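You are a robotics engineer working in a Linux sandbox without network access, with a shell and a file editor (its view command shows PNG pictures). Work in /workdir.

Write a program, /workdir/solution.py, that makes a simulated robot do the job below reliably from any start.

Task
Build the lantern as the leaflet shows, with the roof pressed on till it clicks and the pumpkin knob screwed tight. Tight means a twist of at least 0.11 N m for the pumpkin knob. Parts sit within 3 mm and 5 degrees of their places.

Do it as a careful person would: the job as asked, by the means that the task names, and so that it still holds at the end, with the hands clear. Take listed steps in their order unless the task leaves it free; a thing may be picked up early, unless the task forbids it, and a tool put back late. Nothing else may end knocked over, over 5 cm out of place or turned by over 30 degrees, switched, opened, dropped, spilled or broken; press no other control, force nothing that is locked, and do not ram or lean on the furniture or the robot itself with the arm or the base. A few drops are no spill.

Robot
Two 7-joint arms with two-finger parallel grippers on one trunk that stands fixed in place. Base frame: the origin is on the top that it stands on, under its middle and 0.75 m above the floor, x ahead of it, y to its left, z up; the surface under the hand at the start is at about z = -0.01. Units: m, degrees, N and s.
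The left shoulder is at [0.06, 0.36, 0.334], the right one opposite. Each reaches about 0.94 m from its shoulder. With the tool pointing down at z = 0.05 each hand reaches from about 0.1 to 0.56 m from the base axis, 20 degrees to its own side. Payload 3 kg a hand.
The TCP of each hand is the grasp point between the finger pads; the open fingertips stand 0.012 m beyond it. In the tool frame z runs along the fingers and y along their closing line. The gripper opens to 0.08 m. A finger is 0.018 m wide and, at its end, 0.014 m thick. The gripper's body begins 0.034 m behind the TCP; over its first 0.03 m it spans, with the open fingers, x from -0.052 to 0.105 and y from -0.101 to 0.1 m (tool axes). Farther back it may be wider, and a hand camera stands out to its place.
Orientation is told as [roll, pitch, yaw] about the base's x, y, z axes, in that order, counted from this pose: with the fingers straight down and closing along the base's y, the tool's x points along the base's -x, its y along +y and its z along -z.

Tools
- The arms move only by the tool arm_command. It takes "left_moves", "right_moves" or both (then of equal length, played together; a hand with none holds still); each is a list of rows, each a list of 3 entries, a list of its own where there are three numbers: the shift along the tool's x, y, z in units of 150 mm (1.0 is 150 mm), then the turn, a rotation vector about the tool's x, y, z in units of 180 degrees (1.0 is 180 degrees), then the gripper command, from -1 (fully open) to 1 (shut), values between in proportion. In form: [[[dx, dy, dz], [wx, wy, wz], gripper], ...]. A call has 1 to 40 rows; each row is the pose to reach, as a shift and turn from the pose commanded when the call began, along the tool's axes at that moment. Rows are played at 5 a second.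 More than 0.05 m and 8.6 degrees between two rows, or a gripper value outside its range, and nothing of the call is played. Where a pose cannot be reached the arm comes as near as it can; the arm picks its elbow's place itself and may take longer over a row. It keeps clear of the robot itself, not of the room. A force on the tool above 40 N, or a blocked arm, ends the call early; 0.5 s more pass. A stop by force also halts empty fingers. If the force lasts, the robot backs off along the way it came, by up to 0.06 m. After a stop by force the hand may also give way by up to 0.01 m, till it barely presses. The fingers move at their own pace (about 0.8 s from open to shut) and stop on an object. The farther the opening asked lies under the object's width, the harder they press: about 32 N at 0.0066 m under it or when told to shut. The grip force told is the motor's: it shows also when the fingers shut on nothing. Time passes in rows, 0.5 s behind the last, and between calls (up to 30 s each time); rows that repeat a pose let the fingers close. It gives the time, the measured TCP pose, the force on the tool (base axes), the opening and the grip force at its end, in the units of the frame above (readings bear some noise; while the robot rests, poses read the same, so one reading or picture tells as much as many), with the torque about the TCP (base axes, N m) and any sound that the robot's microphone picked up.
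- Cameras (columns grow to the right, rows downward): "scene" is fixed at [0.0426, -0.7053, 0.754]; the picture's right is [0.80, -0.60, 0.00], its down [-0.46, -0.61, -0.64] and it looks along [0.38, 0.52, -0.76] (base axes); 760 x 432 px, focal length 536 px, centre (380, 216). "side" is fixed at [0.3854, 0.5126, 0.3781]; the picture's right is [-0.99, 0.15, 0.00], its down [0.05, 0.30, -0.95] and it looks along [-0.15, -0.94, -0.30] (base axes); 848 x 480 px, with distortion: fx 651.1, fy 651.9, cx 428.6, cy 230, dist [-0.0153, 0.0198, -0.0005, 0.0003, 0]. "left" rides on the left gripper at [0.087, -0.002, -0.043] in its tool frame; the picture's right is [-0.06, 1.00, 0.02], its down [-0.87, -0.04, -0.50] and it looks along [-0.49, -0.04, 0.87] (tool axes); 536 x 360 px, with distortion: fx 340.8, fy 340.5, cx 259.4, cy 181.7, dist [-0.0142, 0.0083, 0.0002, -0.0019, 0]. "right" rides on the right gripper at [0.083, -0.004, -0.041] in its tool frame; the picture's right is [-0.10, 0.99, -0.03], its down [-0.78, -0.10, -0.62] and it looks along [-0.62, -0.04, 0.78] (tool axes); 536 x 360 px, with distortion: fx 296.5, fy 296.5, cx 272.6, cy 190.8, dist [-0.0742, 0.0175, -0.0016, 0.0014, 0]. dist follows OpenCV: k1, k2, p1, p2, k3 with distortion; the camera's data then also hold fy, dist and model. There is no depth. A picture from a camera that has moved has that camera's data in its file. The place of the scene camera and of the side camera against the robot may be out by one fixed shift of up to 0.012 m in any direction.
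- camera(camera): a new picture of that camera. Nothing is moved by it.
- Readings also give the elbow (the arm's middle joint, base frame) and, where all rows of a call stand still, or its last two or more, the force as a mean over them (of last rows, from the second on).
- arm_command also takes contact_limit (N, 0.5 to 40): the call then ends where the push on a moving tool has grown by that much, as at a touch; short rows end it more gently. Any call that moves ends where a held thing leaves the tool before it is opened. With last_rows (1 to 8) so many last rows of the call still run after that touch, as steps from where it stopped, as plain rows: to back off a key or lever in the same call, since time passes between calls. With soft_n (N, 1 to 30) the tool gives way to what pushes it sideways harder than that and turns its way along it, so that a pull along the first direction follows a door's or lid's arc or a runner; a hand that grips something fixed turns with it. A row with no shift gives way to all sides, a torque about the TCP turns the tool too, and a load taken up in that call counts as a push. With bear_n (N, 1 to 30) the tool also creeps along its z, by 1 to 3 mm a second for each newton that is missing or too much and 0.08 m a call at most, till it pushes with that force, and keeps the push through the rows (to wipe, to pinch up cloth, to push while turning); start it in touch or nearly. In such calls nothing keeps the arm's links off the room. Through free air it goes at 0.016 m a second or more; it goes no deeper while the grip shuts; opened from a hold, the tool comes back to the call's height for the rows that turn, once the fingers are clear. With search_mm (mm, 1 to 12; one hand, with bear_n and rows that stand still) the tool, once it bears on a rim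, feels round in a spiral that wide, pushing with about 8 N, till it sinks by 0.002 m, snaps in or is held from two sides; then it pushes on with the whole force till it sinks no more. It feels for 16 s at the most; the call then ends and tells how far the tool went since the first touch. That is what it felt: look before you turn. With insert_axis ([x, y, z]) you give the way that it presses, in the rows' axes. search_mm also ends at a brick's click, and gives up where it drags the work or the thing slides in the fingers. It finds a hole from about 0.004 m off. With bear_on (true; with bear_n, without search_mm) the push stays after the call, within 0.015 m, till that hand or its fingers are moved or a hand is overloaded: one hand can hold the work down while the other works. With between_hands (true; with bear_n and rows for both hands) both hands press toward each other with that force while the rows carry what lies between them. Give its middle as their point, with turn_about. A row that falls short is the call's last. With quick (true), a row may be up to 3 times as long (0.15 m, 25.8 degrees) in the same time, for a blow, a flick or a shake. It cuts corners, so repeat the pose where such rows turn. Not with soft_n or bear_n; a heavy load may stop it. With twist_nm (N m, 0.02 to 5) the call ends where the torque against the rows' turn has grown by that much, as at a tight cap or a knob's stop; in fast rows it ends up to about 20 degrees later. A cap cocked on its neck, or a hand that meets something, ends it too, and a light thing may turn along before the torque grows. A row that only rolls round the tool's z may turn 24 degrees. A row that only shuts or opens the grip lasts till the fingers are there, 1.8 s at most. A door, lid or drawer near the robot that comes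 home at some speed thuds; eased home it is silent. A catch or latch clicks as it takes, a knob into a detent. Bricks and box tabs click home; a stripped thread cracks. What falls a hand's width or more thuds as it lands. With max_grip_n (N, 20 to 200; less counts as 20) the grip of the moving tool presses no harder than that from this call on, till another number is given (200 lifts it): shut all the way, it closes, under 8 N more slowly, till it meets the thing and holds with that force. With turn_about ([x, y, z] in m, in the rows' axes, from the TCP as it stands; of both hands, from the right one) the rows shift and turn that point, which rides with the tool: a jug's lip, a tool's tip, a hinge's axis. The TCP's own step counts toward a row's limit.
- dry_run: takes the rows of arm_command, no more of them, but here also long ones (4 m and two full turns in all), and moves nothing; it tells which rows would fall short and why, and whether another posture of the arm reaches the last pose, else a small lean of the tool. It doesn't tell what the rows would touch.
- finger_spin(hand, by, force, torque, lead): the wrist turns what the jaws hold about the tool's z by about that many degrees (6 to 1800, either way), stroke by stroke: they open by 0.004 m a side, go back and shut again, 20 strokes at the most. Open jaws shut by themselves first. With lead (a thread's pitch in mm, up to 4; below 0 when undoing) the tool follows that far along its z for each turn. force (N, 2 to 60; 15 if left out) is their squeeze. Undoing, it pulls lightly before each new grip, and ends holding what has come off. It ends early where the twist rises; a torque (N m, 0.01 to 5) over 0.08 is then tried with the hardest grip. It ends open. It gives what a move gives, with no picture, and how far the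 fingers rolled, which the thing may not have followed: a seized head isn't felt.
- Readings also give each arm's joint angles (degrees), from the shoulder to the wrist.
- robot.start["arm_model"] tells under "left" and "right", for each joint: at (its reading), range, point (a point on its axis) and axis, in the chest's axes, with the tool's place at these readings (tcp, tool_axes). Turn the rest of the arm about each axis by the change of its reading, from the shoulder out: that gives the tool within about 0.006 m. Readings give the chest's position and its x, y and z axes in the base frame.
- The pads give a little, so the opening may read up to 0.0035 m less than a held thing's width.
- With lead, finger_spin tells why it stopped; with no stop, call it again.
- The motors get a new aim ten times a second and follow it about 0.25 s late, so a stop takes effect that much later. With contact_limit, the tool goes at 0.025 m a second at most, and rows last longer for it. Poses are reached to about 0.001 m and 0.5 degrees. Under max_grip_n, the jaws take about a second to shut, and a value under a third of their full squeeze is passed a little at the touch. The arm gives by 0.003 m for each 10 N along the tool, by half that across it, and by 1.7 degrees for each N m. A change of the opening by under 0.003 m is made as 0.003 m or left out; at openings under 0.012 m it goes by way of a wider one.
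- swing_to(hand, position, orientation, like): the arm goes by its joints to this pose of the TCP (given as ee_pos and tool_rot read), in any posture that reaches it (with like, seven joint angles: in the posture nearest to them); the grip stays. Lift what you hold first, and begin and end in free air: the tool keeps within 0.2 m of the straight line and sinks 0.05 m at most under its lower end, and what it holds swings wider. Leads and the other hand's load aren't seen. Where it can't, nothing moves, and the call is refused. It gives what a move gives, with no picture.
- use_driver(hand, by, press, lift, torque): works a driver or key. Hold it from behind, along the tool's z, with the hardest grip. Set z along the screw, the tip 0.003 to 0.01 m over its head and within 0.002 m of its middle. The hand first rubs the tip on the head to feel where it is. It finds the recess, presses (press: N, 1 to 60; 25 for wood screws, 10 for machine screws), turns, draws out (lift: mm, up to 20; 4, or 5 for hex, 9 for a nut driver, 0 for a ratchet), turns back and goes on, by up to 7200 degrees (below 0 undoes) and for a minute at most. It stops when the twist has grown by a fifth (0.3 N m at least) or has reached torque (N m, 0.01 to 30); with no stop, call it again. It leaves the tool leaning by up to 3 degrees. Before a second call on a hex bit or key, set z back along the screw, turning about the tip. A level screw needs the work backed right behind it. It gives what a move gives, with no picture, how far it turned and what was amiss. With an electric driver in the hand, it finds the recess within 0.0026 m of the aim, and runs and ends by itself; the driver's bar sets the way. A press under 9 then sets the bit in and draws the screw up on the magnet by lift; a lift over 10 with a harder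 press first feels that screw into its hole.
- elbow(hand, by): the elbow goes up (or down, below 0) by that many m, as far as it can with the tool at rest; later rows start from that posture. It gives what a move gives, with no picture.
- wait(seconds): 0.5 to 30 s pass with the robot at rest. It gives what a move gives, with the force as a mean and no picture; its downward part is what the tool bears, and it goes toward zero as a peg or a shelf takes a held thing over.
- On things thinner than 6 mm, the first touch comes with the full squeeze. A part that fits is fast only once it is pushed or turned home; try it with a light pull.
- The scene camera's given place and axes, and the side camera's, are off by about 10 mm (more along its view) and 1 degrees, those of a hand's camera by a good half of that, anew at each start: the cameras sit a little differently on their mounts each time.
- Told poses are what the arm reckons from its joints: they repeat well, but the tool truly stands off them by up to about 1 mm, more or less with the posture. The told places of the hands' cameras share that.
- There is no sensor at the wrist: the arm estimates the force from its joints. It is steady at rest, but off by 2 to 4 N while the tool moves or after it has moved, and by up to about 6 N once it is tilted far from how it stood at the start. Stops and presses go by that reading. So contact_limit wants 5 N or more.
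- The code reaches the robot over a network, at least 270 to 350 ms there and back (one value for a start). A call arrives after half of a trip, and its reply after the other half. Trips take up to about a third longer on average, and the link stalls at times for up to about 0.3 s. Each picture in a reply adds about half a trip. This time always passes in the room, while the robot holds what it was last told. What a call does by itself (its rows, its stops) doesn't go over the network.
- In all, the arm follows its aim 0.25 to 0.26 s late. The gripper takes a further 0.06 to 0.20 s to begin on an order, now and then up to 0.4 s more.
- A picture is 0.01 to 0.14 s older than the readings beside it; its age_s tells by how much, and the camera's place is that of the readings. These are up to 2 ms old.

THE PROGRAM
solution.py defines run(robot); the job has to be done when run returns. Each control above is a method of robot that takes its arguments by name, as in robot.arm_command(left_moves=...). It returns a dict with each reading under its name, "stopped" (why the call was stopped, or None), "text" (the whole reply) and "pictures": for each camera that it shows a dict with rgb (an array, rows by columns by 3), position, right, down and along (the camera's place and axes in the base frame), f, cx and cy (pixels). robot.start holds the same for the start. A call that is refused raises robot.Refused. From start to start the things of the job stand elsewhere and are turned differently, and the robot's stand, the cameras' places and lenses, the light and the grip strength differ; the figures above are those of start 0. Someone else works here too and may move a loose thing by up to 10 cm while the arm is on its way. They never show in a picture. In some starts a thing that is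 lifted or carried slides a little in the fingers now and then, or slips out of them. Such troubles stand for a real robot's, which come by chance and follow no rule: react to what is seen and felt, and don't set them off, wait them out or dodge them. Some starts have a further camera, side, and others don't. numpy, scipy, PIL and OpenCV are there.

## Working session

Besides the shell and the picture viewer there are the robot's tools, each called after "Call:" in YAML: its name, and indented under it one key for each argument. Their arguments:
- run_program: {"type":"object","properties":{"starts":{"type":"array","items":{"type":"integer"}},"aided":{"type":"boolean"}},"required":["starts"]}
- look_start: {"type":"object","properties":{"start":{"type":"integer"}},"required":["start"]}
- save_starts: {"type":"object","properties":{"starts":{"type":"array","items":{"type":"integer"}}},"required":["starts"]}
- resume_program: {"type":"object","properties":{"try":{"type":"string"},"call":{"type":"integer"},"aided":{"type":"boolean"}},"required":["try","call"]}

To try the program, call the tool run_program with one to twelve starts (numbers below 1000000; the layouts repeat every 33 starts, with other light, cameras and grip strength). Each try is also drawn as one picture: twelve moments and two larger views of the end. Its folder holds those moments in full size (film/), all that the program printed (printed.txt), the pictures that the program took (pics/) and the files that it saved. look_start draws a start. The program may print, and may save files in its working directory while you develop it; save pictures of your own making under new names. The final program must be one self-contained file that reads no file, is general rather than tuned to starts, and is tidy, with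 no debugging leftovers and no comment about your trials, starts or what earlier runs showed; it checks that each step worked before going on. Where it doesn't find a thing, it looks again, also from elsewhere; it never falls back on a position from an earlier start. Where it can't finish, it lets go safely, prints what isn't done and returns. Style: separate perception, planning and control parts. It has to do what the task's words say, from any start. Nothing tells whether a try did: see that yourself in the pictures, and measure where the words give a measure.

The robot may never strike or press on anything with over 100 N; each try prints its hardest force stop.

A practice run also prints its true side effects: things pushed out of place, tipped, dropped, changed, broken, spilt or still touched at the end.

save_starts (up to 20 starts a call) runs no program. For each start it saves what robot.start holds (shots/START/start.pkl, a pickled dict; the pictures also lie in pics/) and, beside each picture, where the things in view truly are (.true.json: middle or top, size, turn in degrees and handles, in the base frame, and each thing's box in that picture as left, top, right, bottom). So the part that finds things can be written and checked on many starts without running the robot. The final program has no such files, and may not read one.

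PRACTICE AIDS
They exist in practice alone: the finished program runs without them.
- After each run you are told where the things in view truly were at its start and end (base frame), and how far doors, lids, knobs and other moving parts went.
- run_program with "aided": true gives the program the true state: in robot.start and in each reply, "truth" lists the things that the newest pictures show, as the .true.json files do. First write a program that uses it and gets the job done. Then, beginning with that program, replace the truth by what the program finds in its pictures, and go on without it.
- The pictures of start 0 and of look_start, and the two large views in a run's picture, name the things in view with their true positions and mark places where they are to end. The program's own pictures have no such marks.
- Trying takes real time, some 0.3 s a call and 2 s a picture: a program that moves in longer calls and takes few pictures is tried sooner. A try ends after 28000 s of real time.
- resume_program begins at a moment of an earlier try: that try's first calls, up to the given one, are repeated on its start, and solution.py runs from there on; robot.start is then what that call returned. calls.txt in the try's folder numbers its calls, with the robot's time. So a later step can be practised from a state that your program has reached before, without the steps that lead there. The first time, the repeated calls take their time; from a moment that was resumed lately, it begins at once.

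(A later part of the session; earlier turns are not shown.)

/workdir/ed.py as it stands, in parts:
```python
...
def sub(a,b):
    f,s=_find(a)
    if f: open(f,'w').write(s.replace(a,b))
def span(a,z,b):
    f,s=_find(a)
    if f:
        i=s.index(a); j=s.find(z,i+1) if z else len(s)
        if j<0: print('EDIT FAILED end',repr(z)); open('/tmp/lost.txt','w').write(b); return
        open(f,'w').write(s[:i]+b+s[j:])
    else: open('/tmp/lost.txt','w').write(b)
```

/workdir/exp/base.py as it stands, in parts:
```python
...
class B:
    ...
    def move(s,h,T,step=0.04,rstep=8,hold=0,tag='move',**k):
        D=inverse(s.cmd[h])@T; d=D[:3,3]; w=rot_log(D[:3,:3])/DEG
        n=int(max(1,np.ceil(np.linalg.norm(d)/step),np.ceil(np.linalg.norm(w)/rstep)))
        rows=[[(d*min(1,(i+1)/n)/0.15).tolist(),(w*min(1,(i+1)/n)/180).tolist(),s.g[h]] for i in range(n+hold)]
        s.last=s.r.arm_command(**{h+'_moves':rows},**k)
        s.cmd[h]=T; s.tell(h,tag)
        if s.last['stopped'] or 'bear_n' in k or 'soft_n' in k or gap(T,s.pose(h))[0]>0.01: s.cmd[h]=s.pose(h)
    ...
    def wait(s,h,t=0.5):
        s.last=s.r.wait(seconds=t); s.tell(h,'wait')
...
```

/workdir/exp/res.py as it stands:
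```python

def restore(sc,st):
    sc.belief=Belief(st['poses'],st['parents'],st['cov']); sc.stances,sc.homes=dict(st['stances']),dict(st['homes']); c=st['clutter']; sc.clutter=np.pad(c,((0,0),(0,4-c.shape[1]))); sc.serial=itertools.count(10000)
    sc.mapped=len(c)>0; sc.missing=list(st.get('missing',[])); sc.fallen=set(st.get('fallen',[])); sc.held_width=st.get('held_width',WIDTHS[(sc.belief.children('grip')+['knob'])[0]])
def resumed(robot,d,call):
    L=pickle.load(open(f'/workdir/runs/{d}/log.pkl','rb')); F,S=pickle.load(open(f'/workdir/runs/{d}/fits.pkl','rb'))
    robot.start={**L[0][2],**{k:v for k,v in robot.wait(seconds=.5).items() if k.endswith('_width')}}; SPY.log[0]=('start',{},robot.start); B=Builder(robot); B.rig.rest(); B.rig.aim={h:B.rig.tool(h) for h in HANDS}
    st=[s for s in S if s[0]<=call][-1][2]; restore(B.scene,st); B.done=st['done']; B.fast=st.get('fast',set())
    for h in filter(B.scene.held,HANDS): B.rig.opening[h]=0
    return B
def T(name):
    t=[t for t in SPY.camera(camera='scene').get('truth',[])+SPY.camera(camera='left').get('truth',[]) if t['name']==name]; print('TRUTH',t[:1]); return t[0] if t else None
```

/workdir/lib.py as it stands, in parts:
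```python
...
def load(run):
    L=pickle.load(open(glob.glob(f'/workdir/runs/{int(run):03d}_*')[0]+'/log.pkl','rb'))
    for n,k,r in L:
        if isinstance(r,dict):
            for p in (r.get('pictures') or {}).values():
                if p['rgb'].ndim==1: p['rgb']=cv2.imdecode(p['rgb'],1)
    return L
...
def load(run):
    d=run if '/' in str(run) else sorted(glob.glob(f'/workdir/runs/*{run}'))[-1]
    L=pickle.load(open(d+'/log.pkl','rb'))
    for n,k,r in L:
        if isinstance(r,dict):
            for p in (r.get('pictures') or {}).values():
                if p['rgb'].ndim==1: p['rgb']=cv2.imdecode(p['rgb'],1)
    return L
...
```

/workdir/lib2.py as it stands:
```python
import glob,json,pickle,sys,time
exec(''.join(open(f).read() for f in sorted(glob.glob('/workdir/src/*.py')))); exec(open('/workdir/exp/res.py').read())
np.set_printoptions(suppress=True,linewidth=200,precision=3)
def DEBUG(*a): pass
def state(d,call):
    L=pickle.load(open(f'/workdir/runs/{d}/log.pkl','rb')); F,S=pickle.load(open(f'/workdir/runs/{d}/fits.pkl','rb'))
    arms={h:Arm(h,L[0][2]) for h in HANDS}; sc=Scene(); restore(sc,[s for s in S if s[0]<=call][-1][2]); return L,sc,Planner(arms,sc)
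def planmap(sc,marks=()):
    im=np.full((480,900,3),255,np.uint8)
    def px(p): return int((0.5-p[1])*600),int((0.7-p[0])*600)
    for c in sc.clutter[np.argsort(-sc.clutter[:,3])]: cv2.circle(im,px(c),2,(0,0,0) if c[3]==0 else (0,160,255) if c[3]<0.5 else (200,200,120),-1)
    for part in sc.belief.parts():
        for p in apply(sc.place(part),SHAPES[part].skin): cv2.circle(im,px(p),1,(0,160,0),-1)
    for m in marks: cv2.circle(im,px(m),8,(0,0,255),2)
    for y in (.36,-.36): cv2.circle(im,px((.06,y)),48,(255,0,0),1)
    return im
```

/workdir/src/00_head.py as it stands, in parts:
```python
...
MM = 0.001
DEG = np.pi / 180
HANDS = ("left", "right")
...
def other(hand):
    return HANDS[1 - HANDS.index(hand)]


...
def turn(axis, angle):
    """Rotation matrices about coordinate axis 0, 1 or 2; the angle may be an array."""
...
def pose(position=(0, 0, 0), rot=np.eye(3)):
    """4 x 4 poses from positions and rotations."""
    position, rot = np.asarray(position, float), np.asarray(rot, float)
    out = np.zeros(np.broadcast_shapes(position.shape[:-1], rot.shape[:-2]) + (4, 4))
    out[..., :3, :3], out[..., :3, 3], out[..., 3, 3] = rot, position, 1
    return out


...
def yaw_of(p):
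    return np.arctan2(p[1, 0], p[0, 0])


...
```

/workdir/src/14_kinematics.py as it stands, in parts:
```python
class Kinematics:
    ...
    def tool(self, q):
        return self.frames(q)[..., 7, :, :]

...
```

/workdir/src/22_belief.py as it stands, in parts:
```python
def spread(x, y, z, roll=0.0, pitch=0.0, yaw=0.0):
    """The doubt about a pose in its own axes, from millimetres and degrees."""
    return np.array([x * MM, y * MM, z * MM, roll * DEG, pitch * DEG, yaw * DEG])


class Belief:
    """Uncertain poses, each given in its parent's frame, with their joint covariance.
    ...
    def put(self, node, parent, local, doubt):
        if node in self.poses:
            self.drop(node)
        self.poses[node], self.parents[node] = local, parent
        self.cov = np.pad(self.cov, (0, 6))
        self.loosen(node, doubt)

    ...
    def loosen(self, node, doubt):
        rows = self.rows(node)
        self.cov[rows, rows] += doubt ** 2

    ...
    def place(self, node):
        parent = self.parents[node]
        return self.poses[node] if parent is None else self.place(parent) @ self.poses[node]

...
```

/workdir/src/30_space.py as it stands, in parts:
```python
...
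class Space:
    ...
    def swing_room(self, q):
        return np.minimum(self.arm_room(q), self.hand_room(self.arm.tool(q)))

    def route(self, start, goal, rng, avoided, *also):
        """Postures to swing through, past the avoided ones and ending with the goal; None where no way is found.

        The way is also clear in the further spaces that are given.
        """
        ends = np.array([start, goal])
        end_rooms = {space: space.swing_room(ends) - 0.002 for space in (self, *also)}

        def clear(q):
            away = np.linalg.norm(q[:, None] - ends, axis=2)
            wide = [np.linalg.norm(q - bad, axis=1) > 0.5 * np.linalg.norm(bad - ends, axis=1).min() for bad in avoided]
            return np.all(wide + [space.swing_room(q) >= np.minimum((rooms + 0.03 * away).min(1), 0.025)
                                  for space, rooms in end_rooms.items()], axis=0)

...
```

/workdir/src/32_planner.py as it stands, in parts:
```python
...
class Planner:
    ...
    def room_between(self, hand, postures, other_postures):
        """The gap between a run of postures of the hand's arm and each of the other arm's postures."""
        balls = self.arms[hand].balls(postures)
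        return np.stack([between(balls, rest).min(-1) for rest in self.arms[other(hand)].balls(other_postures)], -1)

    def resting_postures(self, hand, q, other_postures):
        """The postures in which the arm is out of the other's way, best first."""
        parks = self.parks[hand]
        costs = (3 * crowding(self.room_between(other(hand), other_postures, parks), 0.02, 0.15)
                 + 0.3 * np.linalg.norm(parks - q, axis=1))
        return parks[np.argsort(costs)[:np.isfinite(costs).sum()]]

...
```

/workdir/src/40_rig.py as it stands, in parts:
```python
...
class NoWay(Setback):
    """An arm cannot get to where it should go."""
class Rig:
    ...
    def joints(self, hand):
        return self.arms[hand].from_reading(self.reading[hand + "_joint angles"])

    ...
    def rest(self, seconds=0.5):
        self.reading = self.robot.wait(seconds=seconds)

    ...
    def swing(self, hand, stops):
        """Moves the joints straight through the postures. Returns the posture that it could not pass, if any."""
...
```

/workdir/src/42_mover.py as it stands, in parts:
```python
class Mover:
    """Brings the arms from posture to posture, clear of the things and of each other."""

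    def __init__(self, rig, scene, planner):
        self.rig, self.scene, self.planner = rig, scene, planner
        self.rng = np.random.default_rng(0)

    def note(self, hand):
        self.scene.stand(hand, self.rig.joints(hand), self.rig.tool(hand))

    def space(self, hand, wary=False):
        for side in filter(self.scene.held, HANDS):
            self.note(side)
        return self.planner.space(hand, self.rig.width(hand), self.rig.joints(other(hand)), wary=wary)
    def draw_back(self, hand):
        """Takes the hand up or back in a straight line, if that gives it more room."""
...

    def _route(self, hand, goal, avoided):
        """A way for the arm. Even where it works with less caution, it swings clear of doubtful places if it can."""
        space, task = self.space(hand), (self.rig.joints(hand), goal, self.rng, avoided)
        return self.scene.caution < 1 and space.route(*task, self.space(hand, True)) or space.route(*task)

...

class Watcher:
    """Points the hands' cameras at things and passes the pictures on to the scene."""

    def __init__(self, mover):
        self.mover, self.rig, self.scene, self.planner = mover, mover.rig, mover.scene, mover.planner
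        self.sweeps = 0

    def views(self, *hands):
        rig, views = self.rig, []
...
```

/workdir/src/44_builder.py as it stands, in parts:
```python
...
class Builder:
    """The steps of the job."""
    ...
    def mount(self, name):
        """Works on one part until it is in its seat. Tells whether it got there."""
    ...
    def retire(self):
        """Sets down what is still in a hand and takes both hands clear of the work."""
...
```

```bash
cd /workdir && cat ed.py && cat > /tmp/e.py <<'E'
from ed import *
sub('''    def route(self, start, goal, rng, avoided, *also):
        """Postures to swing through, past the avoided ones and ending with the goal; None where no way is found.

        The way is also clear in the further spaces that are given.
''','''    def route(self, start, goal, rng, avoided, berth, *also):
        """Postures to swing through, past the avoided ones and ending with the goal; None where no way is found.

        The way gives everything that berth, also in the further spaces that are given.
''')
sub('(rooms + 0.03 * away).min(1), 0.025)','(rooms + 0.03 * away).min(1), berth)')
sub('''clear of the things and of each other."""

''','''clear of the things and of each other."""

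    BERTHS = 0.025, 0.012  # how far a swing keeps from things as a rule, and where it has to squeeze by

''')
span('    def _route(self, hand, goal, avoided):','class Watcher:','''    def _route(self, hand, goal, avoided, squeeze):
        """A way for the arm. Even where it works with less caution, it swings clear of doubtful places if it can."""
        space, task = self.space(hand), (self.rig.joints(hand), goal, self.rng, avoided)
        doubts = [[self.space(hand, True)], []] if self.scene.caution < 1 else [[]]
        routes = (space.route(*task, berth, *also) for berth in self.BERTHS[:1 + squeeze] for also in doubts)
        return next(filter(None, routes), None)

    def _swing(self, hand, goal, squeeze):
        rig, avoided = self.rig, []
        while abs(goal - rig.joints(hand)).max() > DEG:
            self.draw_back(hand)
            route = self._route(hand, goal, avoided, squeeze) if len(avoided) < 3 else None
            DEBUG("route", hand, squeeze, route and len(route))
            if route is None:
                return False
            avoided.append(rig.swing(hand, route))
            if avoided[-1] is None:
                break
        return True

    def visit(self, hand, postures, squeeze=False):
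        """Swings to the first of the postures to which there is a way, while the other arm stays."""
        return any(self._swing(hand, q, squeeze) for q in postures)

    def park(self, hand, other_postures, squeeze=False):
        """Rests the arm where it leaves room for these postures of the other."""
        parks = self.planner.resting_postures(hand, self.rig.joints(hand), other_postures)
        return self.visit(hand, parks[self.space(hand).swing_room(parks) > 0.015][:3], squeeze)

    def travel(self, hand, postures):
        """Swings to the first of the postures, with the other arm clear of them all."""
        rig, neighbour = self.rig, other(hand)
        for attempt in range(4):
            squeeze = attempt == 3
            if attempt > 1:
                self.park(hand, np.vstack([rig.joints(neighbour), self.planner.parks[neighbour]]), squeeze)
            if attempt:
                clear = self.park(neighbour, np.vstack([postures, rig.joints(hand)]), squeeze)
            else:
                clear = self.planner.room_between(hand, postures, rig.joints(neighbour)[None])[0] > 0.06
            if clear and self._swing(hand, postures[0], squeeze):
                return
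        self.planner.refused[hand] += list(rig.arms[hand].tool(postures[[0, -1]]))
        raise NoWay(f"the {hand} arm finds no way")


''')
E
sed -n 1,30p ed.py >/dev/null
```

```text
import glob
def _find(a):
    hits=[f for f in glob.glob('/workdir/src/*.py')+['/workdir/exp/dev.py'] for _ in range(open(f).read().count(a))]
    if len(hits)!=1: print('EDIT FAILED',len(hits),repr(a[:90])); return None,None
    return hits[0],open(hits[0]).read()
def sub(a,b):
    f,s=_find(a)
    if f: open(f,'w').write(s.replace(a,b))
def span(a,z,b):
    f,s=_find(a)
    if f:
        i=s.index(a); j=s.find(z,i+1) if z else len(s)
        if j<0: print('EDIT FAILED end',repr(z)); open('/tmp/lost.txt','w').write(b); return
        open(f,'w').write(s[:i]+b+s[j:])
    else: open('/tmp/lost.txt','w').write(b)
```

```bash
cd /workdir && cat >> /tmp/e.py <<'E'
sub('''        return [move.hand] + [helper] * self.mover.visit(helper, postures)
''','''        watching = self.mover.visit(helper, postures) or self.tries > 1 and self.mover.visit(helper, postures, True)
        return [move.hand] + [helper] * watching
''')
sub('''    MOST_STEPS, MOST_SWEEPS = 140, 25  # for each part, and for the whole job
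''','''    MOST_STEPS, MOST_DEAD_ENDS = 140, 8  # for each part
    MOST_SWEEPS = 25  # for the whole job
''')
sub('''        self.drags = self.scene.excuse = 0
''','''        dead_ends = self.drags = self.scene.excuse = 0
''')
sub('''                print("Setback:", setback)
            if name in self.done or self.watcher.sweeps >= self.MOST_SWEEPS:
''','''                print("Setback:", setback)
                dead_ends += isinstance(setback, NoWay)
            if name in self.done or dead_ends >= self.MOST_DEAD_ENDS or self.watcher.sweeps >= self.MOST_SWEEPS:
''')
E
PYTHONPATH=. python3 /tmp/e.py && ./mk && awk 'length>120' solution.py; diff old/final_055.py solution.py
```

```text
1382c1382
<     def route(self, start, goal, rng, avoided, *also):
---
>     def route(self, start, goal, rng, avoided, berth, *also):
1385c1385
<         The way is also clear in the further spaces that are given.
---
>         The way gives everything that berth, also in the further spaces that are given.
1393c1393
<             return np.all(wide + [space.swing_room(q) >= np.minimum((rooms + 0.03 * away).min(1), 0.025)
---
>             return np.all(wide + [space.swing_room(q) >= np.minimum((rooms + 0.03 * away).min(1), berth)
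1989a1990,1991
>     BERTHS = 0.025, 0.012  # how far a swing keeps from things as a rule, and where it has to squeeze by
> 
2018c2020
<     def _route(self, hand, goal, avoided):
---
>     def _route(self, hand, goal, avoided, squeeze):
2021c2023,2025
<         return self.scene.caution < 1 and space.route(*task, self.space(hand, True)) or space.route(*task)
---
>         doubts = [[self.space(hand, True)], []] if self.scene.caution < 1 else [[]]
>         routes = (space.route(*task, berth, *also) for berth in self.BERTHS[:1 + squeeze] for also in doubts)
>         return next(filter(None, routes), None)
2023c2027
<     def _swing(self, hand, goal):
---
>     def _swing(self, hand, goal, squeeze):
2027c2031
<             route = self._route(hand, goal, avoided) if len(avoided) < 3 else None
---
>             route = self._route(hand, goal, avoided, squeeze) if len(avoided) < 3 else None
2035c2039,2043
<     def park(self, hand, other_postures):
---
>     def visit(self, hand, postures, squeeze=False):
>         """Swings to the first of the postures to which there is a way, while the other arm stays."""
>         return any(self._swing(hand, q, squeeze) for q in postures)
> 
>     def park(self, hand, other_postures, squeeze=False):
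2038c2046
<         return any(self._swing(hand, q) for q in parks[self.space(hand).swing_room(parks) > 0.015][:3])
---
>         return self.visit(hand, parks[self.space(hand).swing_room(parks) > 0.015][:3], squeeze)
2043,2045c2051,2054
<         for attempt in range(3):
<             if attempt == 2:
<                 self.park(hand, np.vstack([rig.joints(neighbour), self.planner.parks[neighbour]]))
---
>         for attempt in range(4):
>             squeeze = attempt == 3
>             if attempt > 1:
>                 self.park(hand, np.vstack([rig.joints(neighbour), self.planner.parks[neighbour]]), squeeze)
2047c2056
<                 clear = self.park(neighbour, np.vstack([postures, rig.joints(hand)]))
---
>                 clear = self.park(neighbour, np.vstack([postures, rig.joints(hand)]), squeeze)
2050c2059
<             if clear and self._swing(hand, postures[0]):
---
>             if clear and self._swing(hand, postures[0], squeeze):
2055,2058d2063
<     def visit(self, hand, postures):
<         """Swings to the first of the postures to which there is a way, while the other arm stays."""
<         return any(self._swing(hand, q) for q in postures)
< 
2170c2175,2176
<     MOST_STEPS, MOST_SWEEPS = 140, 25  # for each part, and for the whole job
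---
>     MOST_STEPS, MOST_DEAD_ENDS = 140, 8  # for each part
>     MOST_SWEEPS = 25  # for the whole job
2332c2338,2339
<         return [move.hand] + [helper] * self.mover.visit(helper, postures)
---
>         watching = self.mover.visit(helper, postures) or self.tries > 1 and self.mover.visit(helper, postures, True)
>         return [move.hand] + [helper] * watching
2564c2571
<         self.drags = self.scene.excuse = 0
---
>         dead_ends = self.drags = self.scene.excuse = 0
2570c2577,2578
<             if name in self.done or self.watcher.sweeps >= self.MOST_SWEEPS:
---
>                 dead_ends += isinstance(setback, NoWay)
>             if name in self.done or dead_ends >= self.MOST_DEAD_ENDS or self.watcher.sweeps >= self.MOST_SWEEPS:
```

```bash
cd /workdir && sed -n 1,60p src/22_belief.py | grep -n -A12 "def put" ; sed -n '434,441p;533,539p' runs/056_start379/calls.txt; cat > exp/x5.py <<'E'

def _run(robot):
    start=pickle.load(open('/workdir/shots/379/start.pkl','rb')); F,S=pickle.load(open('/workdir/runs/056_start346/fits.pkl','rb'))
    robot.start={**start,**{k:v for k,v in robot.wait(seconds=.5).items() if k.endswith('_width')}}; SPY.log[0]=('start',{},robot.start)
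    B=Builder(robot); B.rig.rest(); B.rig.aim={h:B.rig.tool(h) for h in HANDS}; sc=B.scene
    st=[s for s in S if s[0]<=843][-1][2]; restore(sc,st); B.done=st['done']; B.rig.opening['left']=0
    for h in HANDS:
        sc.belief.put(h,None,pose(),spread(4,4,5,.5,.5,.5)); B.mover.note(h)
    sc.belief.loosen('table',spread(0,0,8))
    over_frame=B.rig.tool('left')[1,3]<0
    if over_frame:
        sc.belief.poses['roof']=sc.belief.poses['roof']@pose(rot=turn(2,-30*DEG))
    print('roof yaw',yaw_of(sc.belief.place('roof'))/DEG,'frame yaw',yaw_of(sc.belief.place('frame'))/DEG)
    sc.missing=['frame']
    B.MOST_STEPS=14
    B.mount('roof'); B.retire(); print(B.done)
E
./mk exp/dev.py exp/res.py exp/x5.py
```

```text
25:    def put(self, node, parent, local, doubt):
26-        if node in self.poses:
27-            self.drop(node)
28-        self.poses[node], self.parents[node] = local, parent
29-        self.cov = np.pad(self.cov, (0, 6))
30-        self.loosen(node, doubt)
31-
32-    def drop(self, node):
33-        rows = self.rows(node)
34-        self.cov = np.delete(np.delete(self.cov, rows, 0), rows, 1)
35-        del self.poses[node], self.parents[node]
36-
37-    def loosen(self, node, doubt):
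434 796.1 s swing_to
435 799.2 s swing_to
436 802.3 s swing_to
437 802.7 s dry_run
438 814.1 s wait
439 814.4 s camera
440 817.6 s swing_to
441 820.7 s swing_to
533 1057.3 s arm_command
534 1060.5 s swing_to
535 1063.3 s swing_to
536 1064.7 s arm_command
537 1086.7 s swing_to
538 1096.7 s swing_to
539 1118.7 s swing_to
```

Call:
resume_program:
  try: "056_start379"
  call: 536
  aided: true

```text
start 379: the program ran to its end; ended at 2062 s after 476 calls; force stops 6, the hardest at 43 N; side effects: none; picture: runs/058_start379/film.png
truly, at the start (base frame, m): lantern frame middle [0.248, -0.222, 0.046], turned -66.0 degrees; battery candle middle [0.07, -0.231, 0.035], turned -66.0 degrees; orange pane middle [0.151, 0.012, 0.044], turned 83.0 degrees; green pane middle [0.197, 0.007, 0.044], turned -97.0 degrees; purple pane middle [0.288, -0.005, 0.044], turned -97.0 degrees; yellow pane middle [0.247, 0.0, 0.044], turned 83.0 degrees; lantern roof middle [0.307, -0.422, 0.031], turned -9.0 degrees; pumpkin knob middle [0.139, -0.474, 0.014], turned 54.0 degrees; skeleton arm middle [0.192, -0.564, 0.095], turned -96.0 degrees; skeleton arm middle [0.148, -0.56, 0.095], turned -96.0 degrees; lantern leaflet middle [0.524, -0.28, 0.132], turned -96.0 degrees; thumb knob middle [0.463, 0.047, 0.019], turned 72.0 degrees; limb holder middle [0.147, -0.564, 0.035], turned -96.0 degrees; skeleton leaflet middle [0.319, -0.76, 0.132], turned -104.0 degrees; skeleton leg middle [0.073, -0.532, 0.044], turned -96.0 degrees; skeleton leg middle [0.068, -0.579, 0.044], turned -96.0 degrees
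truly, at the end (base frame, m): lantern frame middle [0.248, -0.223, 0.046], turned -66.0 degrees; battery candle middle [0.248, -0.223, 0.049], turned -117.0 degrees; orange pane middle [0.204, -0.243, 0.052], turned 114.0 degrees; green pane middle [0.267, -0.267, 0.052], turned 24.0 degrees; purple pane middle [0.291, -0.203, 0.052], turned -66.0 degrees; yellow pane middle [0.229, -0.179, 0.052], turned -156.0 degrees; lantern roof middle [0.248, -0.223, 0.116], turned 24.0 degrees; pumpkin knob middle [0.139, -0.474, 0.014], turned 54.0 degrees; pane holder middle [0.222, 0.003, 0.009], turned -97.0 degrees; lantern leaflet middle [0.524, -0.28, 0.132], turned -96.0 degrees; skeleton arm middle [0.192, -0.564, 0.095], turned -96.0 degrees; skeleton arm middle [0.148, -0.56, 0.095], turned -96.0 degrees; skeleton leg middle [0.073, -0.532, 0.044], turned -96.0 degrees; thumb knob middle [0.463, 0.047, 0.019], turned 72.0 degrees; limb holder middle [0.147, -0.564, 0.035], turned -96.0 degrees; green spider leg middle [0.281, 0.164, 0.032], turned -96.0 degrees
```

```bash
cd /workdir && d=$(ls -d runs/057* | head -1); echo $d; grep -v -E "update|misfit|camera" $d/printed.txt | cut -c1-190 | head -70
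```

```text
ls: cannot access 'runs/057*': No such file or directory
grep: /printed.txt: No such file or directory
```

```bash
cd /workdir && d=runs/058_start379; grep -v -E "update|misfit|camera" $d/printed.txt | cut -c1-190 | head -50; echo ...; grep -E "STEP|Setback|depth|stopped|route|seated" $d/printed.txt | cut -c1-250 | tail -n +12 | head -70
```

```text
roof yaw 90.09907984979029 frame yaw 24.144113277497492
STEP roof at 2 cpu 0
  route left False None
  route left False None
  route left False None
  route right False 2
  #3 swing_to right 1092.7 [0.3284, -0.6846, 0.6381] [4.2, -8.4, -54.1] q [-58 -24   4  99   6  96   0] dq 0 F [-2.6, 0.8, -0.8] 0.02 g 0.0801 0.1 
  #4 swing_to right 1095.0 [0.4395, -0.4652, 0.4562] [6.3, 18.6, -12.0] q [-20 -17   2 116   5 100  -5] dq 0 F [-2.6, 0.4, -0.7] -0.19 g 0.0801 0.1 
  #5 swing_to right 1097.1 [0.34, -0.2546, 0.3177] [16.2, 44.2, 34.2] q [ 17 -11   0 134   4 104 -11] dq 1 F [-1.1, -0.4, 0.5] -0.08 g 0.0801 0.0 
  route left False None
  route left False None
  route left False None
  route right False 1
  #8 swing_to right 1120.2 [0.3117, -0.0705, 0.2802] [-45.0, 48.3, -8.5] q [ 48  16  -1 110   3 116  34] dq 1 F [-1.1, -1.3, -0.1] -0.25 g 0.0801 0.1 
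  find frame [0.69 0.68 0.68 0.68]
STEP roof at 10 cpu 49
  route right False 2
  #11 swing_to right 1129.8 [0.3847, -0.2436, 0.5824] [-17.5, 17.9, -6.5] q [  8 -18  13  98  -5 123  21] dq 0 F [-1.1, 1.1, -2.0] 0.0 g 0.0801 0.2 
  #12 swing_to right 1133.0 [0.3782, -0.6227, 0.7321] [-2.4, -9.0, -51.2] q [-44 -14   5  74  -3 112  11] dq 3 F [0.1, 1.5, -1.3] -0.01 g 0.0801 0.0 
  #13 swing_to right 1135.7 [-0.0111, -0.7629, 0.9051] [0.2, -40.1, -100.2] q [-102  -10    1   50    1  100    0] dq 2 F [-1.1, 0.5, -1.8] -0.08 g 0.0801 0.1 
  route left False None
  route left False None
  route left False None
  route left False None
  route right False 1
  #14 swing_to right 1167.6 [-0.0117, -0.7637, 0.9048] [0.1, -40.1, -100.1] q [-102  -10    1   50    1  100    0] dq 2 F [-1.2, 0.7, -1.7] -0.02 g 0.0801 0.0 
  route left False None
  route left True 3
  #15 swing_to left 1195.0 [0.1194, 0.1183, 0.134] [-7.4, 3.8, 81.7] q [-29   7 121 159 147 -23  25] dq 4 F [-0.9, 0.7, -1.8] 0.02 g 0.0351 36.6 
  # swing_to REFUSED it found no way there; nothing moved
  #17 arm_command left 1197.2 [0.0986, 0.1392, 0.1627] [-7.5, 3.9, 81.7] q [-36  18 136 164 140 -32  38]  F [-0.8, -0.1, -2.2] -0.12 g 0.0351 36.7 
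  route left True 3
  #18 swing_to left 1209.2 [0.1502, 0.0906, 0.1007] [-10.3, 9.2, 59.5] q [-29   2 119 164 119  -6  31] dq 2 F [-1.9, 1.2, -1.8] -0.03 g 0.0348 36.0 
  #19 swing_to left 1212.6 [0.5063, 0.0898, 0.3128] [-32.6, 4.4, 28.5] q [-27 -18  53 140  61  41  14] dq 2 F [-1.2, -1.2, -2.1] 0.08 g 0.0348 35.8 
  #20 swing_to left 1216.1 [0.4508, 0.5412, 0.5389] [-0.1, -4.7, 25.0] q [-25 -25   0 115   0  85   0] dq 0 F [0.0, 1.5, -0.9] -0.11 g 0.0348 35.8 
  route right True 1
  #21 swing_to right 1217.3 [-0.0117, -0.7636, 0.9049] [0.1, -40.1, -100.1] q [-102  -10    1   50    1  100    0] dq 2 F [-1.2, 0.7, -1.8] 0.03 g 0.0801 0.1 
  route left True 3
  #22 swing_to left 1220.0 [0.4667, 0.4154, 0.5674] [8.2, -12.6, 8.1] q [ -8 -32   3 119  -7  81   4] dq 0 F [-0.6, 0.3, -0.3] -0.22 g 0.0348 35.6 
  #23 swing_to left 1222.3 [0.4114, 0.0202, 0.4089] [-9.2, 2.5, -77.1] q [ 27  -8  14 115   8  80 -38] dq 1 F [-2.2, 0.0, -2.7] 0.08 g 0.0348 36.2 
  #24 swing_to left 1224.6 [0.2449, -0.2178, 0.1802] [0.0, 0.0, -141.1] q [ 70  21   2 114  -1  45 -68] dq 2 F [-0.4, -1.1, -0.8] 0.13 g 0.0348 35.8 
  #25 dry_run left {}
  route right False None
  route right False None
  route right False 2
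  #26 swing_to right 1233.8 [0.2877, -0.7581, 0.614] [-5.6, -15.3, 3.7] q [-84 -22  14 102  18  89 -73] dq 0 F [-2.0, 1.8, -2.0] -0.01 g 0.0801 0.0 
  #27 swing_to right 1236.5 [0.3444, -0.498, 0.2838] [-0.9, -27.1, 84.5] q [ -62  -32   22  154   34   77 -143] dq 5 F [-1.7, 2.1, 0.3] -0.22 g 0.0801 0.0 
  #28 swing_to right 1238.1 [0.286, -0.4427, 0.1921] [-4.7, -37.3, 101.8] q [ -64  -28   27  166   38   74 -166] dq 5 F [-0.8, 1.1, -1.2] 0.11 g 0.0801 0.0 
  #32 arm_command left 1244.7 [0.2478, -0.2208, 0.15] [-0.2, 1.5, -145.1] q [ 70  24   2 113  -4  43 -70]  F [-1.9, -0.6, -1.5] 0.1 g 0.0348 36.4 
  #36 arm_command left 1251.3 [0.2474, -0.2212, 0.146] [-0.2, 1.4, -145.0] q [ 70  25   3 113  -4  42 -70]  F [-1.0, -0.1, -1.2] 0.11 g 0.0348 35.9 
...
  route left False None
  route left False None
  route left False None
  route left False None
  route right False 1
  route left False None
  route left True 3
  route left True 3
  route right True 1
  route left True 3
  route right False None
  route right False None
  route right False 2
  depth roof [[0.24, 0.82, 3.5], [-0.21, 1.82, 4.15], [0.52, 1.54, 3.29], [-0.48, 1.1, 4.36]]
  seated roof [[2.18, -1.07, -1.86], [2.5, -1.84, -4.63], [1.96, -1.63, -3.13], [2.72, -1.29, -3.35]]
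Setback: the roof is not seated
STEP roof at 74 cpu 138
  route right False 2
  route left False 1
  route right False 1
  route left False 1
  seated roof [[1.27, -1.58, -22.2], [1.6, -2.29, -22.91], [1.08, -2.09, -22.08], [1.79, -1.77, -23.03]]
  route left False 1
Setback: the left hand did not get hold of the roof
STEP roof at 96 cpu 143
  route right False 1
  route left False 1
  route right False 1
  route left False 1
STEP roof at 104 cpu 146
  route right False 1
  route left False 1
  route right False 1
  route left False 1
  seated roof [[1.14, -1.16, -19.45], [0.99, -0.82, -19.95], [1.23, -0.91, -19.55], [0.9, -1.07, -19.85]]
  route left False 1
  #123 arm_command left 1409.5 [0.2505, -0.2199, 0.1437] [0.4, -0.4, -140.9] q [ 70  25   2 114  -1  40 -69]  F [-0.2, -0.4, 0.2] 0.08 g 0.0343 36.7 {'stopped': 'stopped in row 13 (left hand): the force on the tool passed its limit at 43 N (the readi
STEP roof at 126 cpu 151
  route right False 1
  route left False 1
  route right False 1
  route left False 1
  seated roof [[-0.01, -0.28, -18.53], [0.05, -0.39, -18.57], [-0.04, -0.36, -18.26], [0.08, -0.31, -18.84]]
  route left False 1
  #146 arm_command left 1456.6 [0.2482, -0.2215, 0.1437] [0.0, -0.2, -126.4] q [ 71  25   1 114   0  41 -54]  F [-1.7, 3.7, 0.6] -0.06 g 0.0343 37.1 {'stopped': 'stopped in row 11 (left hand): the force on the tool passed its limit at 42 N (the readi
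STEP roof at 149 cpu 155
  route right False 1
  route left False 1
  route right False 1
  route left False 1
  route left False 2
  route right False 1
  route right False 1
  route right False 1
  route right False 1
  route right False 1
  route right False 1
  route right False 1
  route right False 1
  route right False 1
  route right False 1
  route right False 1
  route right False 1
  route right False 1
  route right False 1
  route right False 1
  route left False 1
  route left False 1
  route left False 1
  route left False 1
```

```bash
cd /workdir && d=runs/058_start379; sed -n '/#28 /,/STEP roof at 96/p' $d/printed.txt | grep -v camera | cut -c1-215 | head -90; cat > /tmp/t7.py <<'E'
exec(open('/workdir/lib2.py').read())
F,S=pickle.load(open('/workdir/runs/058_start379/fits.pkl','rb'))
last=None
for n,poses,parents,v in F:
    if n>130: break
    b=Belief(poses,parents,np.zeros((1,1)))
    s=(n,'table %.1f'%(b.place('table')[2,3]/MM),'frame',(b.place('frame')[:3,3]/MM).round(1),round(yaw_of(b.place('frame'))/DEG),'roof',(b.place('roof')[:3,3]/MM).round(1),'cal',[(poses[h][:3,3]/MM).round(1) for h in HANDS])
    if last and last[0]!=n: print(*last)
    last=s
E
python3 /tmp/t7.py
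```

```text
  #28 swing_to right 1238.1 [0.286, -0.4427, 0.1921] [-4.7, -37.3, 101.8] q [ -64  -28   27  166   38   74 -166] dq 5 F [-0.8, 1.1, -1.2] 0.11 g 0.0801 0.0 
  update holder=0/0~0+0/15~0 yellow=0/0~0+16/17~0 purple=0/47~0+5/9~0 green=0/0~0+40/45~4 orange=0/0~0+5/11~3 *roof=13/163~145+55/82~23 *frame=1/56~45+96/141~45
  update holder=0/0~0+0/13~0 yellow=0/2~0+16/16~0 purple=0/36~0+5/9~0 green=0/0~0+40/45~4 orange=0/0~0+5/11~3 *roof=54/170~114+75/84~9 *frame=0/70~56+93/139~46
  update holder=0/0~0+0/14~0 yellow=0/0~0+16/16~0 purple=0/35~0+5/9~0 green=0/0~0+40/45~4 orange=0/0~0+5/11~3 *roof=13/189~168+77/85~7 *frame=10/56~44+95/139~44
  update holder=0/0~0+0/13~0 yellow=0/0~0+16/16~0 green=0/0~0+40/45~4 orange=0/0~0+6/11~2 *roof=1/183~174+40/81~30 *frame=10/52~41+93/139~46
  update holder=0/0~0+0/13~0 knob=0/11~0+0/0~0 green=0/0~0+40/45~4 orange=0/0~0+7/11~1 *roof=2/243~222+34/87~37 *frame=1/26~19+89/129~40
  misfit roof [[1.05, 1.82, -31.88], [4.92, -5.87, -28.95], [-0.88, -3.95, -30.8], [6.85, -0.1, -30.03]]
  #32 arm_command left 1244.7 [0.2478, -0.2208, 0.15] [-0.2, 1.5, -145.1] q [ 70  24   2 113  -4  43 -70]  F [-1.9, -0.6, -1.5] 0.1 g 0.0348 36.4 
  update knob=0/12~0+0/0~0 green=0/0~0+40/44~2 *roof=12/181~162+64/82~17 *frame=29/76~47+77/121~44
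  update holder=0/0~0+0/13~0 green=0/0~0+39/44~3 *roof=48/164~116+45/87~39 *frame=17/89~72+79/118~39
  update knob=1/16~0+0/0~0 green=0/0~0+40/44~2 *roof=12/186~166+66/83~16 *frame=35/78~43+73/116~43
  update knob=0/15~0+0/0~0 green=0/0~0+18/22~2 *roof=1/220~203+29/84~50 *frame=35/73~38+68/109~41
  update holder=0/0~0+0/11~0 knob=1/13~0+0/0~0 green=0/0~0+18/22~2 *roof=0/232~214+23/91~46 *frame=35/64~29+52/92~40
  misfit roof [[-0.34, -0.15, -4.29], [-0.18, -0.49, -4.49], [-0.44, -0.4, -4.2], [-0.09, -0.24, -4.57]]
  #36 arm_command left 1251.3 [0.2474, -0.2212, 0.146] [-0.2, 1.4, -145.0] q [ 70  25   3 113  -4  42 -70]  F [-1.0, -0.1, -1.2] 0.11 g 0.0348 35.9 
  update knob=0/15~0+0/0~0 green=0/0~0+18/22~2 *roof=13/182~162+62/82~19 *frame=35/78~43+65/112~47
  update green=0/0~0+21/39~16 *roof=7/164~155+34/82~29 *frame=34/89~55+68/114~46
  update knob=0/15~0+0/0~0 green=0/0~0+18/22~2 *roof=12/183~164+62/83~20 *frame=36/78~42+65/111~46
  update knob=0/14~0+0/0~0 green=0/0~0+18/22~2 *roof=1/244~225+18/93~50 *frame=36/60~24+58/97~39
  update holder=0/0~0+0/12~0 knob=0/14~0+0/0~0 green=0/17~0+17/24~5 orange=0/12~0+0/7~0 *roof=1/214~195+22/86~44 *frame=36/103~67+50/106~56
  misfit roof [[-0.06, 0.18, 0.23], [0.31, -0.62, 0.06], [-0.28, -0.41, 0.32], [0.52, -0.04, -0.02]]
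  #40 arm_command left 1257.9 [0.2477, -0.2216, 0.1458] [0.1, 1.4, -145.5] q [ 69  25   3 114  -4  42 -70]  F [-0.7, 2.2, -0.7] 0.04 g 0.0348 36.3 
  update knob=0/15~0+0/0~0 green=0/0~0+15/22~5 *roof=11/180~162+63/83~19 *frame=32/78~46+68/112~44
  update green=0/0~0+17/23~4 *roof=10/163~153+22/82~40 *frame=32/78~46+69/113~44
  update knob=0/17~0+0/0~0 green=0/0~0+16/22~4 *roof=12/185~166+62/83~20 *frame=34/78~44+70/112~42
  update knob=0/17~0+0/0~0 green=0/0~0+17/22~3 *roof=1/233~213+21/90~46 *frame=34/63~29+61/98~37
  update holder=0/0~0+0/13~0 knob=0/17~0+0/0~0 green=0/11~0+17/22~3 orange=0/13~0+0/7~0 *roof=1/212~193+26/89~44 *frame=34/102~68+51/102~51
  misfit roof [[-0.25, 0.51, -0.04], [-0.29, 0.6, -0.19], [-0.22, 0.58, -0.25], [-0.31, 0.53, 0.02]]
  #44 arm_command left 1264.4 [0.2475, -0.221, 0.1457] [-0.1, 1.3, -145.2] q [ 69  25   3 114  -4  42 -70]  F [-0.9, -0.1, 0.9] 0.1 g 0.0348 36.0 
  update knob=0/14~0+0/0~0 green=0/0~0+17/22~3 *roof=11/181~163+65/84~18 *frame=35/77~42+72/113~41
  update green=0/0~0+19/36~15 *roof=5/168~163+20/81~37 *frame=34/80~46+70/114~44
  update knob=0/14~0+0/0~0 green=0/0~0+17/22~3 *roof=11/181~163+65/84~18 *frame=35/79~44+69/111~42
  update holder=0/0~0+0/11~0 knob=0/13~0+0/0~0 green=0/0~0+17/22~3 *roof=1/236~217+21/91~45 *frame=35/62~27+59/96~37
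  update holder=0/0~0+0/13~0 knob=0/13~0+0/0~0 green=0/14~0+19/25~4 orange=0/13~0+0/8~0 *roof=1/210~191+25/86~41 *frame=35/101~66+50/101~51
  misfit roof [[-0.24, 0.25, -0.09], [0.0, -0.29, -0.05], [-0.39, -0.14, -0.01], [0.15, 0.1, -0.13]]
  #48 arm_command left 1271.3 [0.2475, -0.2208, 0.1455] [0.2, 1.1, -145.6] q [ 68  25   4 114  -4  42 -70]  F [-1.5, -1.2, 0.4] 0.05 g 0.0348 35.9 
  update knob=1/16~0+0/0~0 green=0/0~0+20/22~0 *roof=11/181~163+62/83~20 *frame=21/77~56+70/112~42
  update green=0/0~0+28/36~6 *roof=10/162~152+20/82~40 *frame=34/73~39+69/113~44
  update knob=1/16~0+0/0~0 green=0/0~0+20/22~0 *roof=12/183~164+61/83~21 *frame=30/80~50+68/111~43
  update holder=0/0~0+0/11~0 knob=1/16~0+0/0~0 green=0/0~0+20/22~0 *roof=1/239~220+19/91~50 *frame=29/64~35+59/97~38
  update holder=0/0~0+0/13~0 knob=1/16~0+0/0~0 green=0/15~0+24/27~1 orange=0/12~0+0/10~0 *roof=0/213~195+27/90~45 *frame=31/104~73+49/99~50
  misfit roof [[0.02, 0.08, 0.07], [-0.16, 0.48, 0.55], [0.13, 0.37, 0.04], [-0.27, 0.19, 0.57]]
  #52 arm_command left 1278.0 [0.2468, -0.2206, 0.1459] [-0.3, 1.4, -145.4] q [ 68  25   4 114  -4  42 -70]  F [-0.5, 1.4, -1.6] 0.09 g 0.0348 35.8 
  update knob=0/18~0+0/0~0 green=0/0~0+19/22~1 *roof=12/181~162+60/84~23 *frame=30/80~50+70/112~42
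  update knob=0/16~0+0/0~0 green=0/0~0+23/39~14 *roof=9/163~154+20/82~40 *frame=34/77~43+65/114~49
  update knob=0/17~0+0/0~0 green=0/0~0+19/22~1 *roof=12/185~166+59/84~24 *frame=35/79~44+68/111~43
  update knob=0/17~0+0/0~0 green=0/0~0+19/22~1 *roof=1/230~210+16/90~51 *frame=35/67~32+64/101~37
  update holder=0/0~0+0/13~0 knob=0/17~0+0/0~0 green=0/20~0+21/27~4 orange=0/12~0+0/8~0 *roof=1/212~193+23/88~46 *frame=35/102~67+52/103~51
  misfit roof [[0.52, -0.16, -0.37], [0.58, -0.29, -0.4], [0.48, -0.26, -0.16], [0.61, -0.2, -0.62]]
  #56 arm_command left 1285.1 [0.2474, -0.2209, 0.1455] [0.3, 1.4, -145.6] q [ 70  25   3 114  -4  42 -70]  F [-1.3, -0.7, -0.3] 0.09 g 0.0348 36.1 
  update knob=0/15~0+0/0~0 green=0/0~0+19/22~1 *roof=12/181~162+66/82~15 *frame=23/79~56+67/112~45
  update knob=0/15~0+0/0~0 green=0/0~0+19/22~1 *roof=12/180~161+63/82~18 *frame=28/78~50+68/113~45
  update knob=0/15~0+0/0~0 green=0/0~0+20/22~0 *roof=12/179~160+66/82~15 *frame=28/78~50+67/112~45
  update knob=0/15~0+0/0~0 green=0/0~0+20/22~0 *roof=0/236~217+21/90~46 *frame=29/65~36+58/98~40
  update holder=0/0~0+0/13~0 knob=0/15~0+0/0~0 green=0/13~0+22/25~1 orange=0/13~0+0/9~0 *roof=0/210~192+26/89~44 *frame=31/101~70+50/101~51
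  #60 arm_command left 1290.8 [0.2478, -0.2213, 0.1395] [0.4, 1.4, -145.6] q [ 70  25   3 114  -4  41 -70]  F [-0.9, -2.0, 0.1] 0.16 g 0.0348 35.9 
  update knob=0/11~0+0/0~0 green=0/0~0+20/22~0 *roof=11/181~163+66/83~17 *frame=40/85~45+60/104~44
  update knob=0/11~0+0/0~0 green=0/0~0+19/22~1 *roof=8/176~163+69/87~18 *frame=40/87~47+59/104~45
  update knob=0/11~0+0/0~0 green=0/0~0+20/22~0 *roof=10/180~163+66/82~16 *frame=40/84~44+62/104~42
  update holder=0/0~0+0/13~0 knob=0/11~0+0/0~0 green=0/0~0+20/22~0 *roof=0/223~205+21/85~42 *frame=40/100~60+50/97~47
  update holder=0/0~0+0/13~0 knob=0/11~0+0/0~0 yellow=0/84~0+0/4~0 purple=0/48~0+0/9~0 green=0/27~0+20/44~0 orange=0/18~0+0/11~0 *roof=1/192~173+19/73~31 *frame=40/136~96+42/108~66
  depth roof [[0.24, 0.82, 3.5], [-0.21, 1.82, 4.15], [0.52, 1.54, 3.29], [-0.48, 1.1, 4.36]]
  #64 arm_command left 1296.4 [0.2475, -0.2218, 0.1383] [0.3, 1.6, -145.6] q [ 70  26   3 114  -4  41 -70]  F [-1.8, -2.9, 7.8] 0.16 g 0.0348 35.8 
  #65 arm_command left 1298.0 [0.2476, -0.2222, 0.138] [0.2, 1.5, -145.6] q [ 70  26   3 114  -4  41 -70]  F [-1.8, -1.2, 12.0] 0.17 g 0.0348 35.8 
  #66 arm_command left 1299.7 [0.2478, -0.2226, 0.1381] [0.2, 1.5, -145.6] q [ 70  26   3 114  -4  41 -70]  F [-2.3, -0.5, 14.0] 0.18 g 0.0348 35.7 
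  #67 arm_command left 1301.3 [0.2477, -0.2227, 0.1379] [0.4, 1.4, -145.6] q [ 70  26   3 114  -4  41 -70]  F [-2.1, 0.3, 17.5] 0.17 g 0.0348 36.1 
  #68 arm_command left 1303.0 [0.2471, -0.2224, 0.137] [0.4, 1.4, -145.6] q [ 70  26   3 114  -4  41 -70]  F [-2.6, 1.4, 20.2] 0.13 g 0.0348 35.9 {'heard': 'snap'}
  #69 arm_command left 1304.7 [0.2471, -0.2224, 0.137] [0.4, 1.4, -145.6] q [ 70  26   3 114  -4  41 -70]  F [-1.6, -0.5, 10.3] 0.1 g 0.0348 36.4 
  #70 arm_command left 1306.9 [0.2471, -0.2224, 0.137] [0.4, 1.4, -145.6] q [ 70  26   3 114  -4  41 -70]  F [-0.2, -0.6, 1.1] 0.14 g 0.0478 0.0 
  #71 arm_command left 1309.3 [0.2463, -0.2208, 0.192] [0.0, 1.4, -145.7] q [ 69  20   4 113  -4  47 -71]  F [-0.1, -0.4, -1.1] 0.0 g 0.0478 0.2 
  update knob=0/14~3+0/0~0 green=0/0~0+17/22~3 frame=0/22~22+58/100~42 *roof=50/271~210+43/87~40
  update knob=0/11~2+0/0~0 green=0/0~0+17/22~4 frame=0/21~21+64/103~39 *roof=112/268~142+36/83~34
  seated roof [[2.18, -1.07, -1.86], [2.5, -1.84, -4.63], [1.96, -1.63, -3.13], [2.72, -1.29, -3.35]]
Setback: the roof is not seated
STEP roof at 74 cpu 138
  route right False 2
  #75 swing_to right 1314.8 [0.342, -0.6782, 0.5336] [-15.7, -2.3, 58.6] q [ -66  -33   10  124   15   75 -117] dq 4 F [-1.6, 2.4, -1.8] -0.19 g 0.0801 0.0 
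  #76 swing_to right 1317.2 [0.1922, -0.7908, 0.7468] [-20.8, -17.9, -14.1] q [-83 -21   5  87   8  88 -59] dq 2 F [-1.1, 1.0, -1.0] -0.19 g 0.0801 0.1 
  #77 swing_to right 1319.6 [-0.012, -0.7645, 0.9045] [0.3, -39.9, -100.4] q [-96 -10  -3  50  -1 100   1] dq 4 F [-0.6, 0.5, -1.8] -0.08 g 0.0801 0.0 
  route left False 1
  #78 swing_to left 1322.5 [0.2722, -0.1759, 0.3289] [16.9, 30.5, 149.7] q [  60   -5    7  139  -14   13 -135] dq 3 F [-2.5, 1.3, -3.8] 0.14 g 0.0478 0.1 
  route right False 1
  #81 swing_to right 1325.5 [-0.0115, -0.7643, 0.9047] [0.2, -39.9, -100.2] q [-96 -10  -3  50  -1 100   1] dq 4 F [-0.6, 0.7, -1.7] -0.1 g 0.0801 0.0 
  route left False 1
  #82 swing_to left 1330.4 [0.1961, -0.1243, 0.3116] [1.4, 7.1, -59.3] q [ 66  -2   8 123   1  66  14] dq 8 F [-0.1, -1.3, 0.4] 0.0 g 0.0478 0.0 
  find frame [0.62 0.61 0.61 0.59]
  seated roof [[1.27, -1.58, -22.2], [1.6, -2.29, -22.91], [1.08, -2.09, -22.08], [1.79, -1.77, -23.03]]
  #85 arm_command left 1336.8 [0.1962, -0.1243, 0.3116] [1.4, 7.1, -59.3] q [ 66  -2   8 123   1  66  14]  F [-0.1, -1.3, 0.3] 0.03 g 0.0478 0.3 
  route left False 1
  #86 swing_to left 1339.8 [0.2467, -0.2161, 0.2375] [0.5, -0.5, -140.9] q [ 71  15   1 113   0  51 -69] dq 1 F [-1.5, 0.6, 0.2] 0.06 g 0.0478 0.1 
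31 table -1.5 frame [ 243.9 -223.5   -1.6] 24 roof [ 240.9 -221.5  127.3] cal [array([-2.2, -0.2, -0.6]), array([ 3.5,  0.9, -6.1])]
35 table -1.5 frame [ 244.  -223.7   -1.6] 25 roof [ 244.2 -223.4   97.3] cal [array([-1.7, -1.7, -1.8]), array([ 3.3,  1.3, -6.1])]
39 table -1.6 frame [ 243.9 -223.7   -1.6] 24 roof [ 243.8 -223.5   92.7] cal [array([-1.5, -2. , -1.9]), array([ 3.4,  1.3, -6. ])]
43 table -1.6 frame [ 243.8 -223.6   -1.7] 24 roof [ 244.1 -224.2   92.9] cal [array([-1.4, -2.1, -1.9]), array([ 3.6,  1.3, -5.9])]
47 table -1.6 frame [ 243.8 -223.7   -1.7] 24 roof [ 243.9 -223.6   92.9] cal [array([-1.4, -2. , -1.9]), array([ 3.6,  1.3, -5.9])]
51 table -1.6 frame [ 243.8 -223.6   -1.7] 24 roof [ 243.9 -223.9   92.5] cal [array([-1.5, -2.3, -1.9]), array([ 3.4,  1.3, -5.8])]
55 table -1.6 frame [ 243.8 -223.6   -1.7] 24 roof [ 243.3 -223.4   93.2] cal [array([-1.4, -2.3, -1.9]), array([ 3.5,  1.3, -5.8])]
59 table -1.7 frame [ 243.8 -223.5   -1.7] 24 roof [ 244.3 -223.8   92.6] cal [array([-1.4, -2.3, -1.9]), array([ 3.4,  1.3, -5.8])]
63 table -1.7 frame [ 243.8 -223.6   -1.7] 24 roof [ 243.8 -224.9   86.4] cal [array([-1.4, -2.2, -1.9]), array([ 3.5,  1.3, -5.7])]
74 table -1.8 frame [ 242.7 -221.1   -2.2] 25 roof [ 240.3 -219.6   86.1] cal [array([-0.4, -2.3, -0.7]), array([ 4.1,  1.1, -5.4])]
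88 table -2.3 frame [ 248.1 -221.3   -2.6] 25 roof [ 246.9 -219.6  103.8] cal [array([-1.4,  2.7,  4.4]), array([ 7.5, -0.2, -6.5])]
92 table -2.3 frame [ 253.8 -219.    -2.6] 25 roof [ 252.7 -217.2  103.8] cal [array([-1.5,  2.8,  4.4]), array([ 7.5, -0.2, -6.5])]
116 table -4.0 frame [ 252.4 -221.7   -4.2] 24 roof [ 251.3 -220.5  100.3] cal [array([-0.7,  3.1,  8.1]), array([ 9.6, -2. , -6.1])]
```

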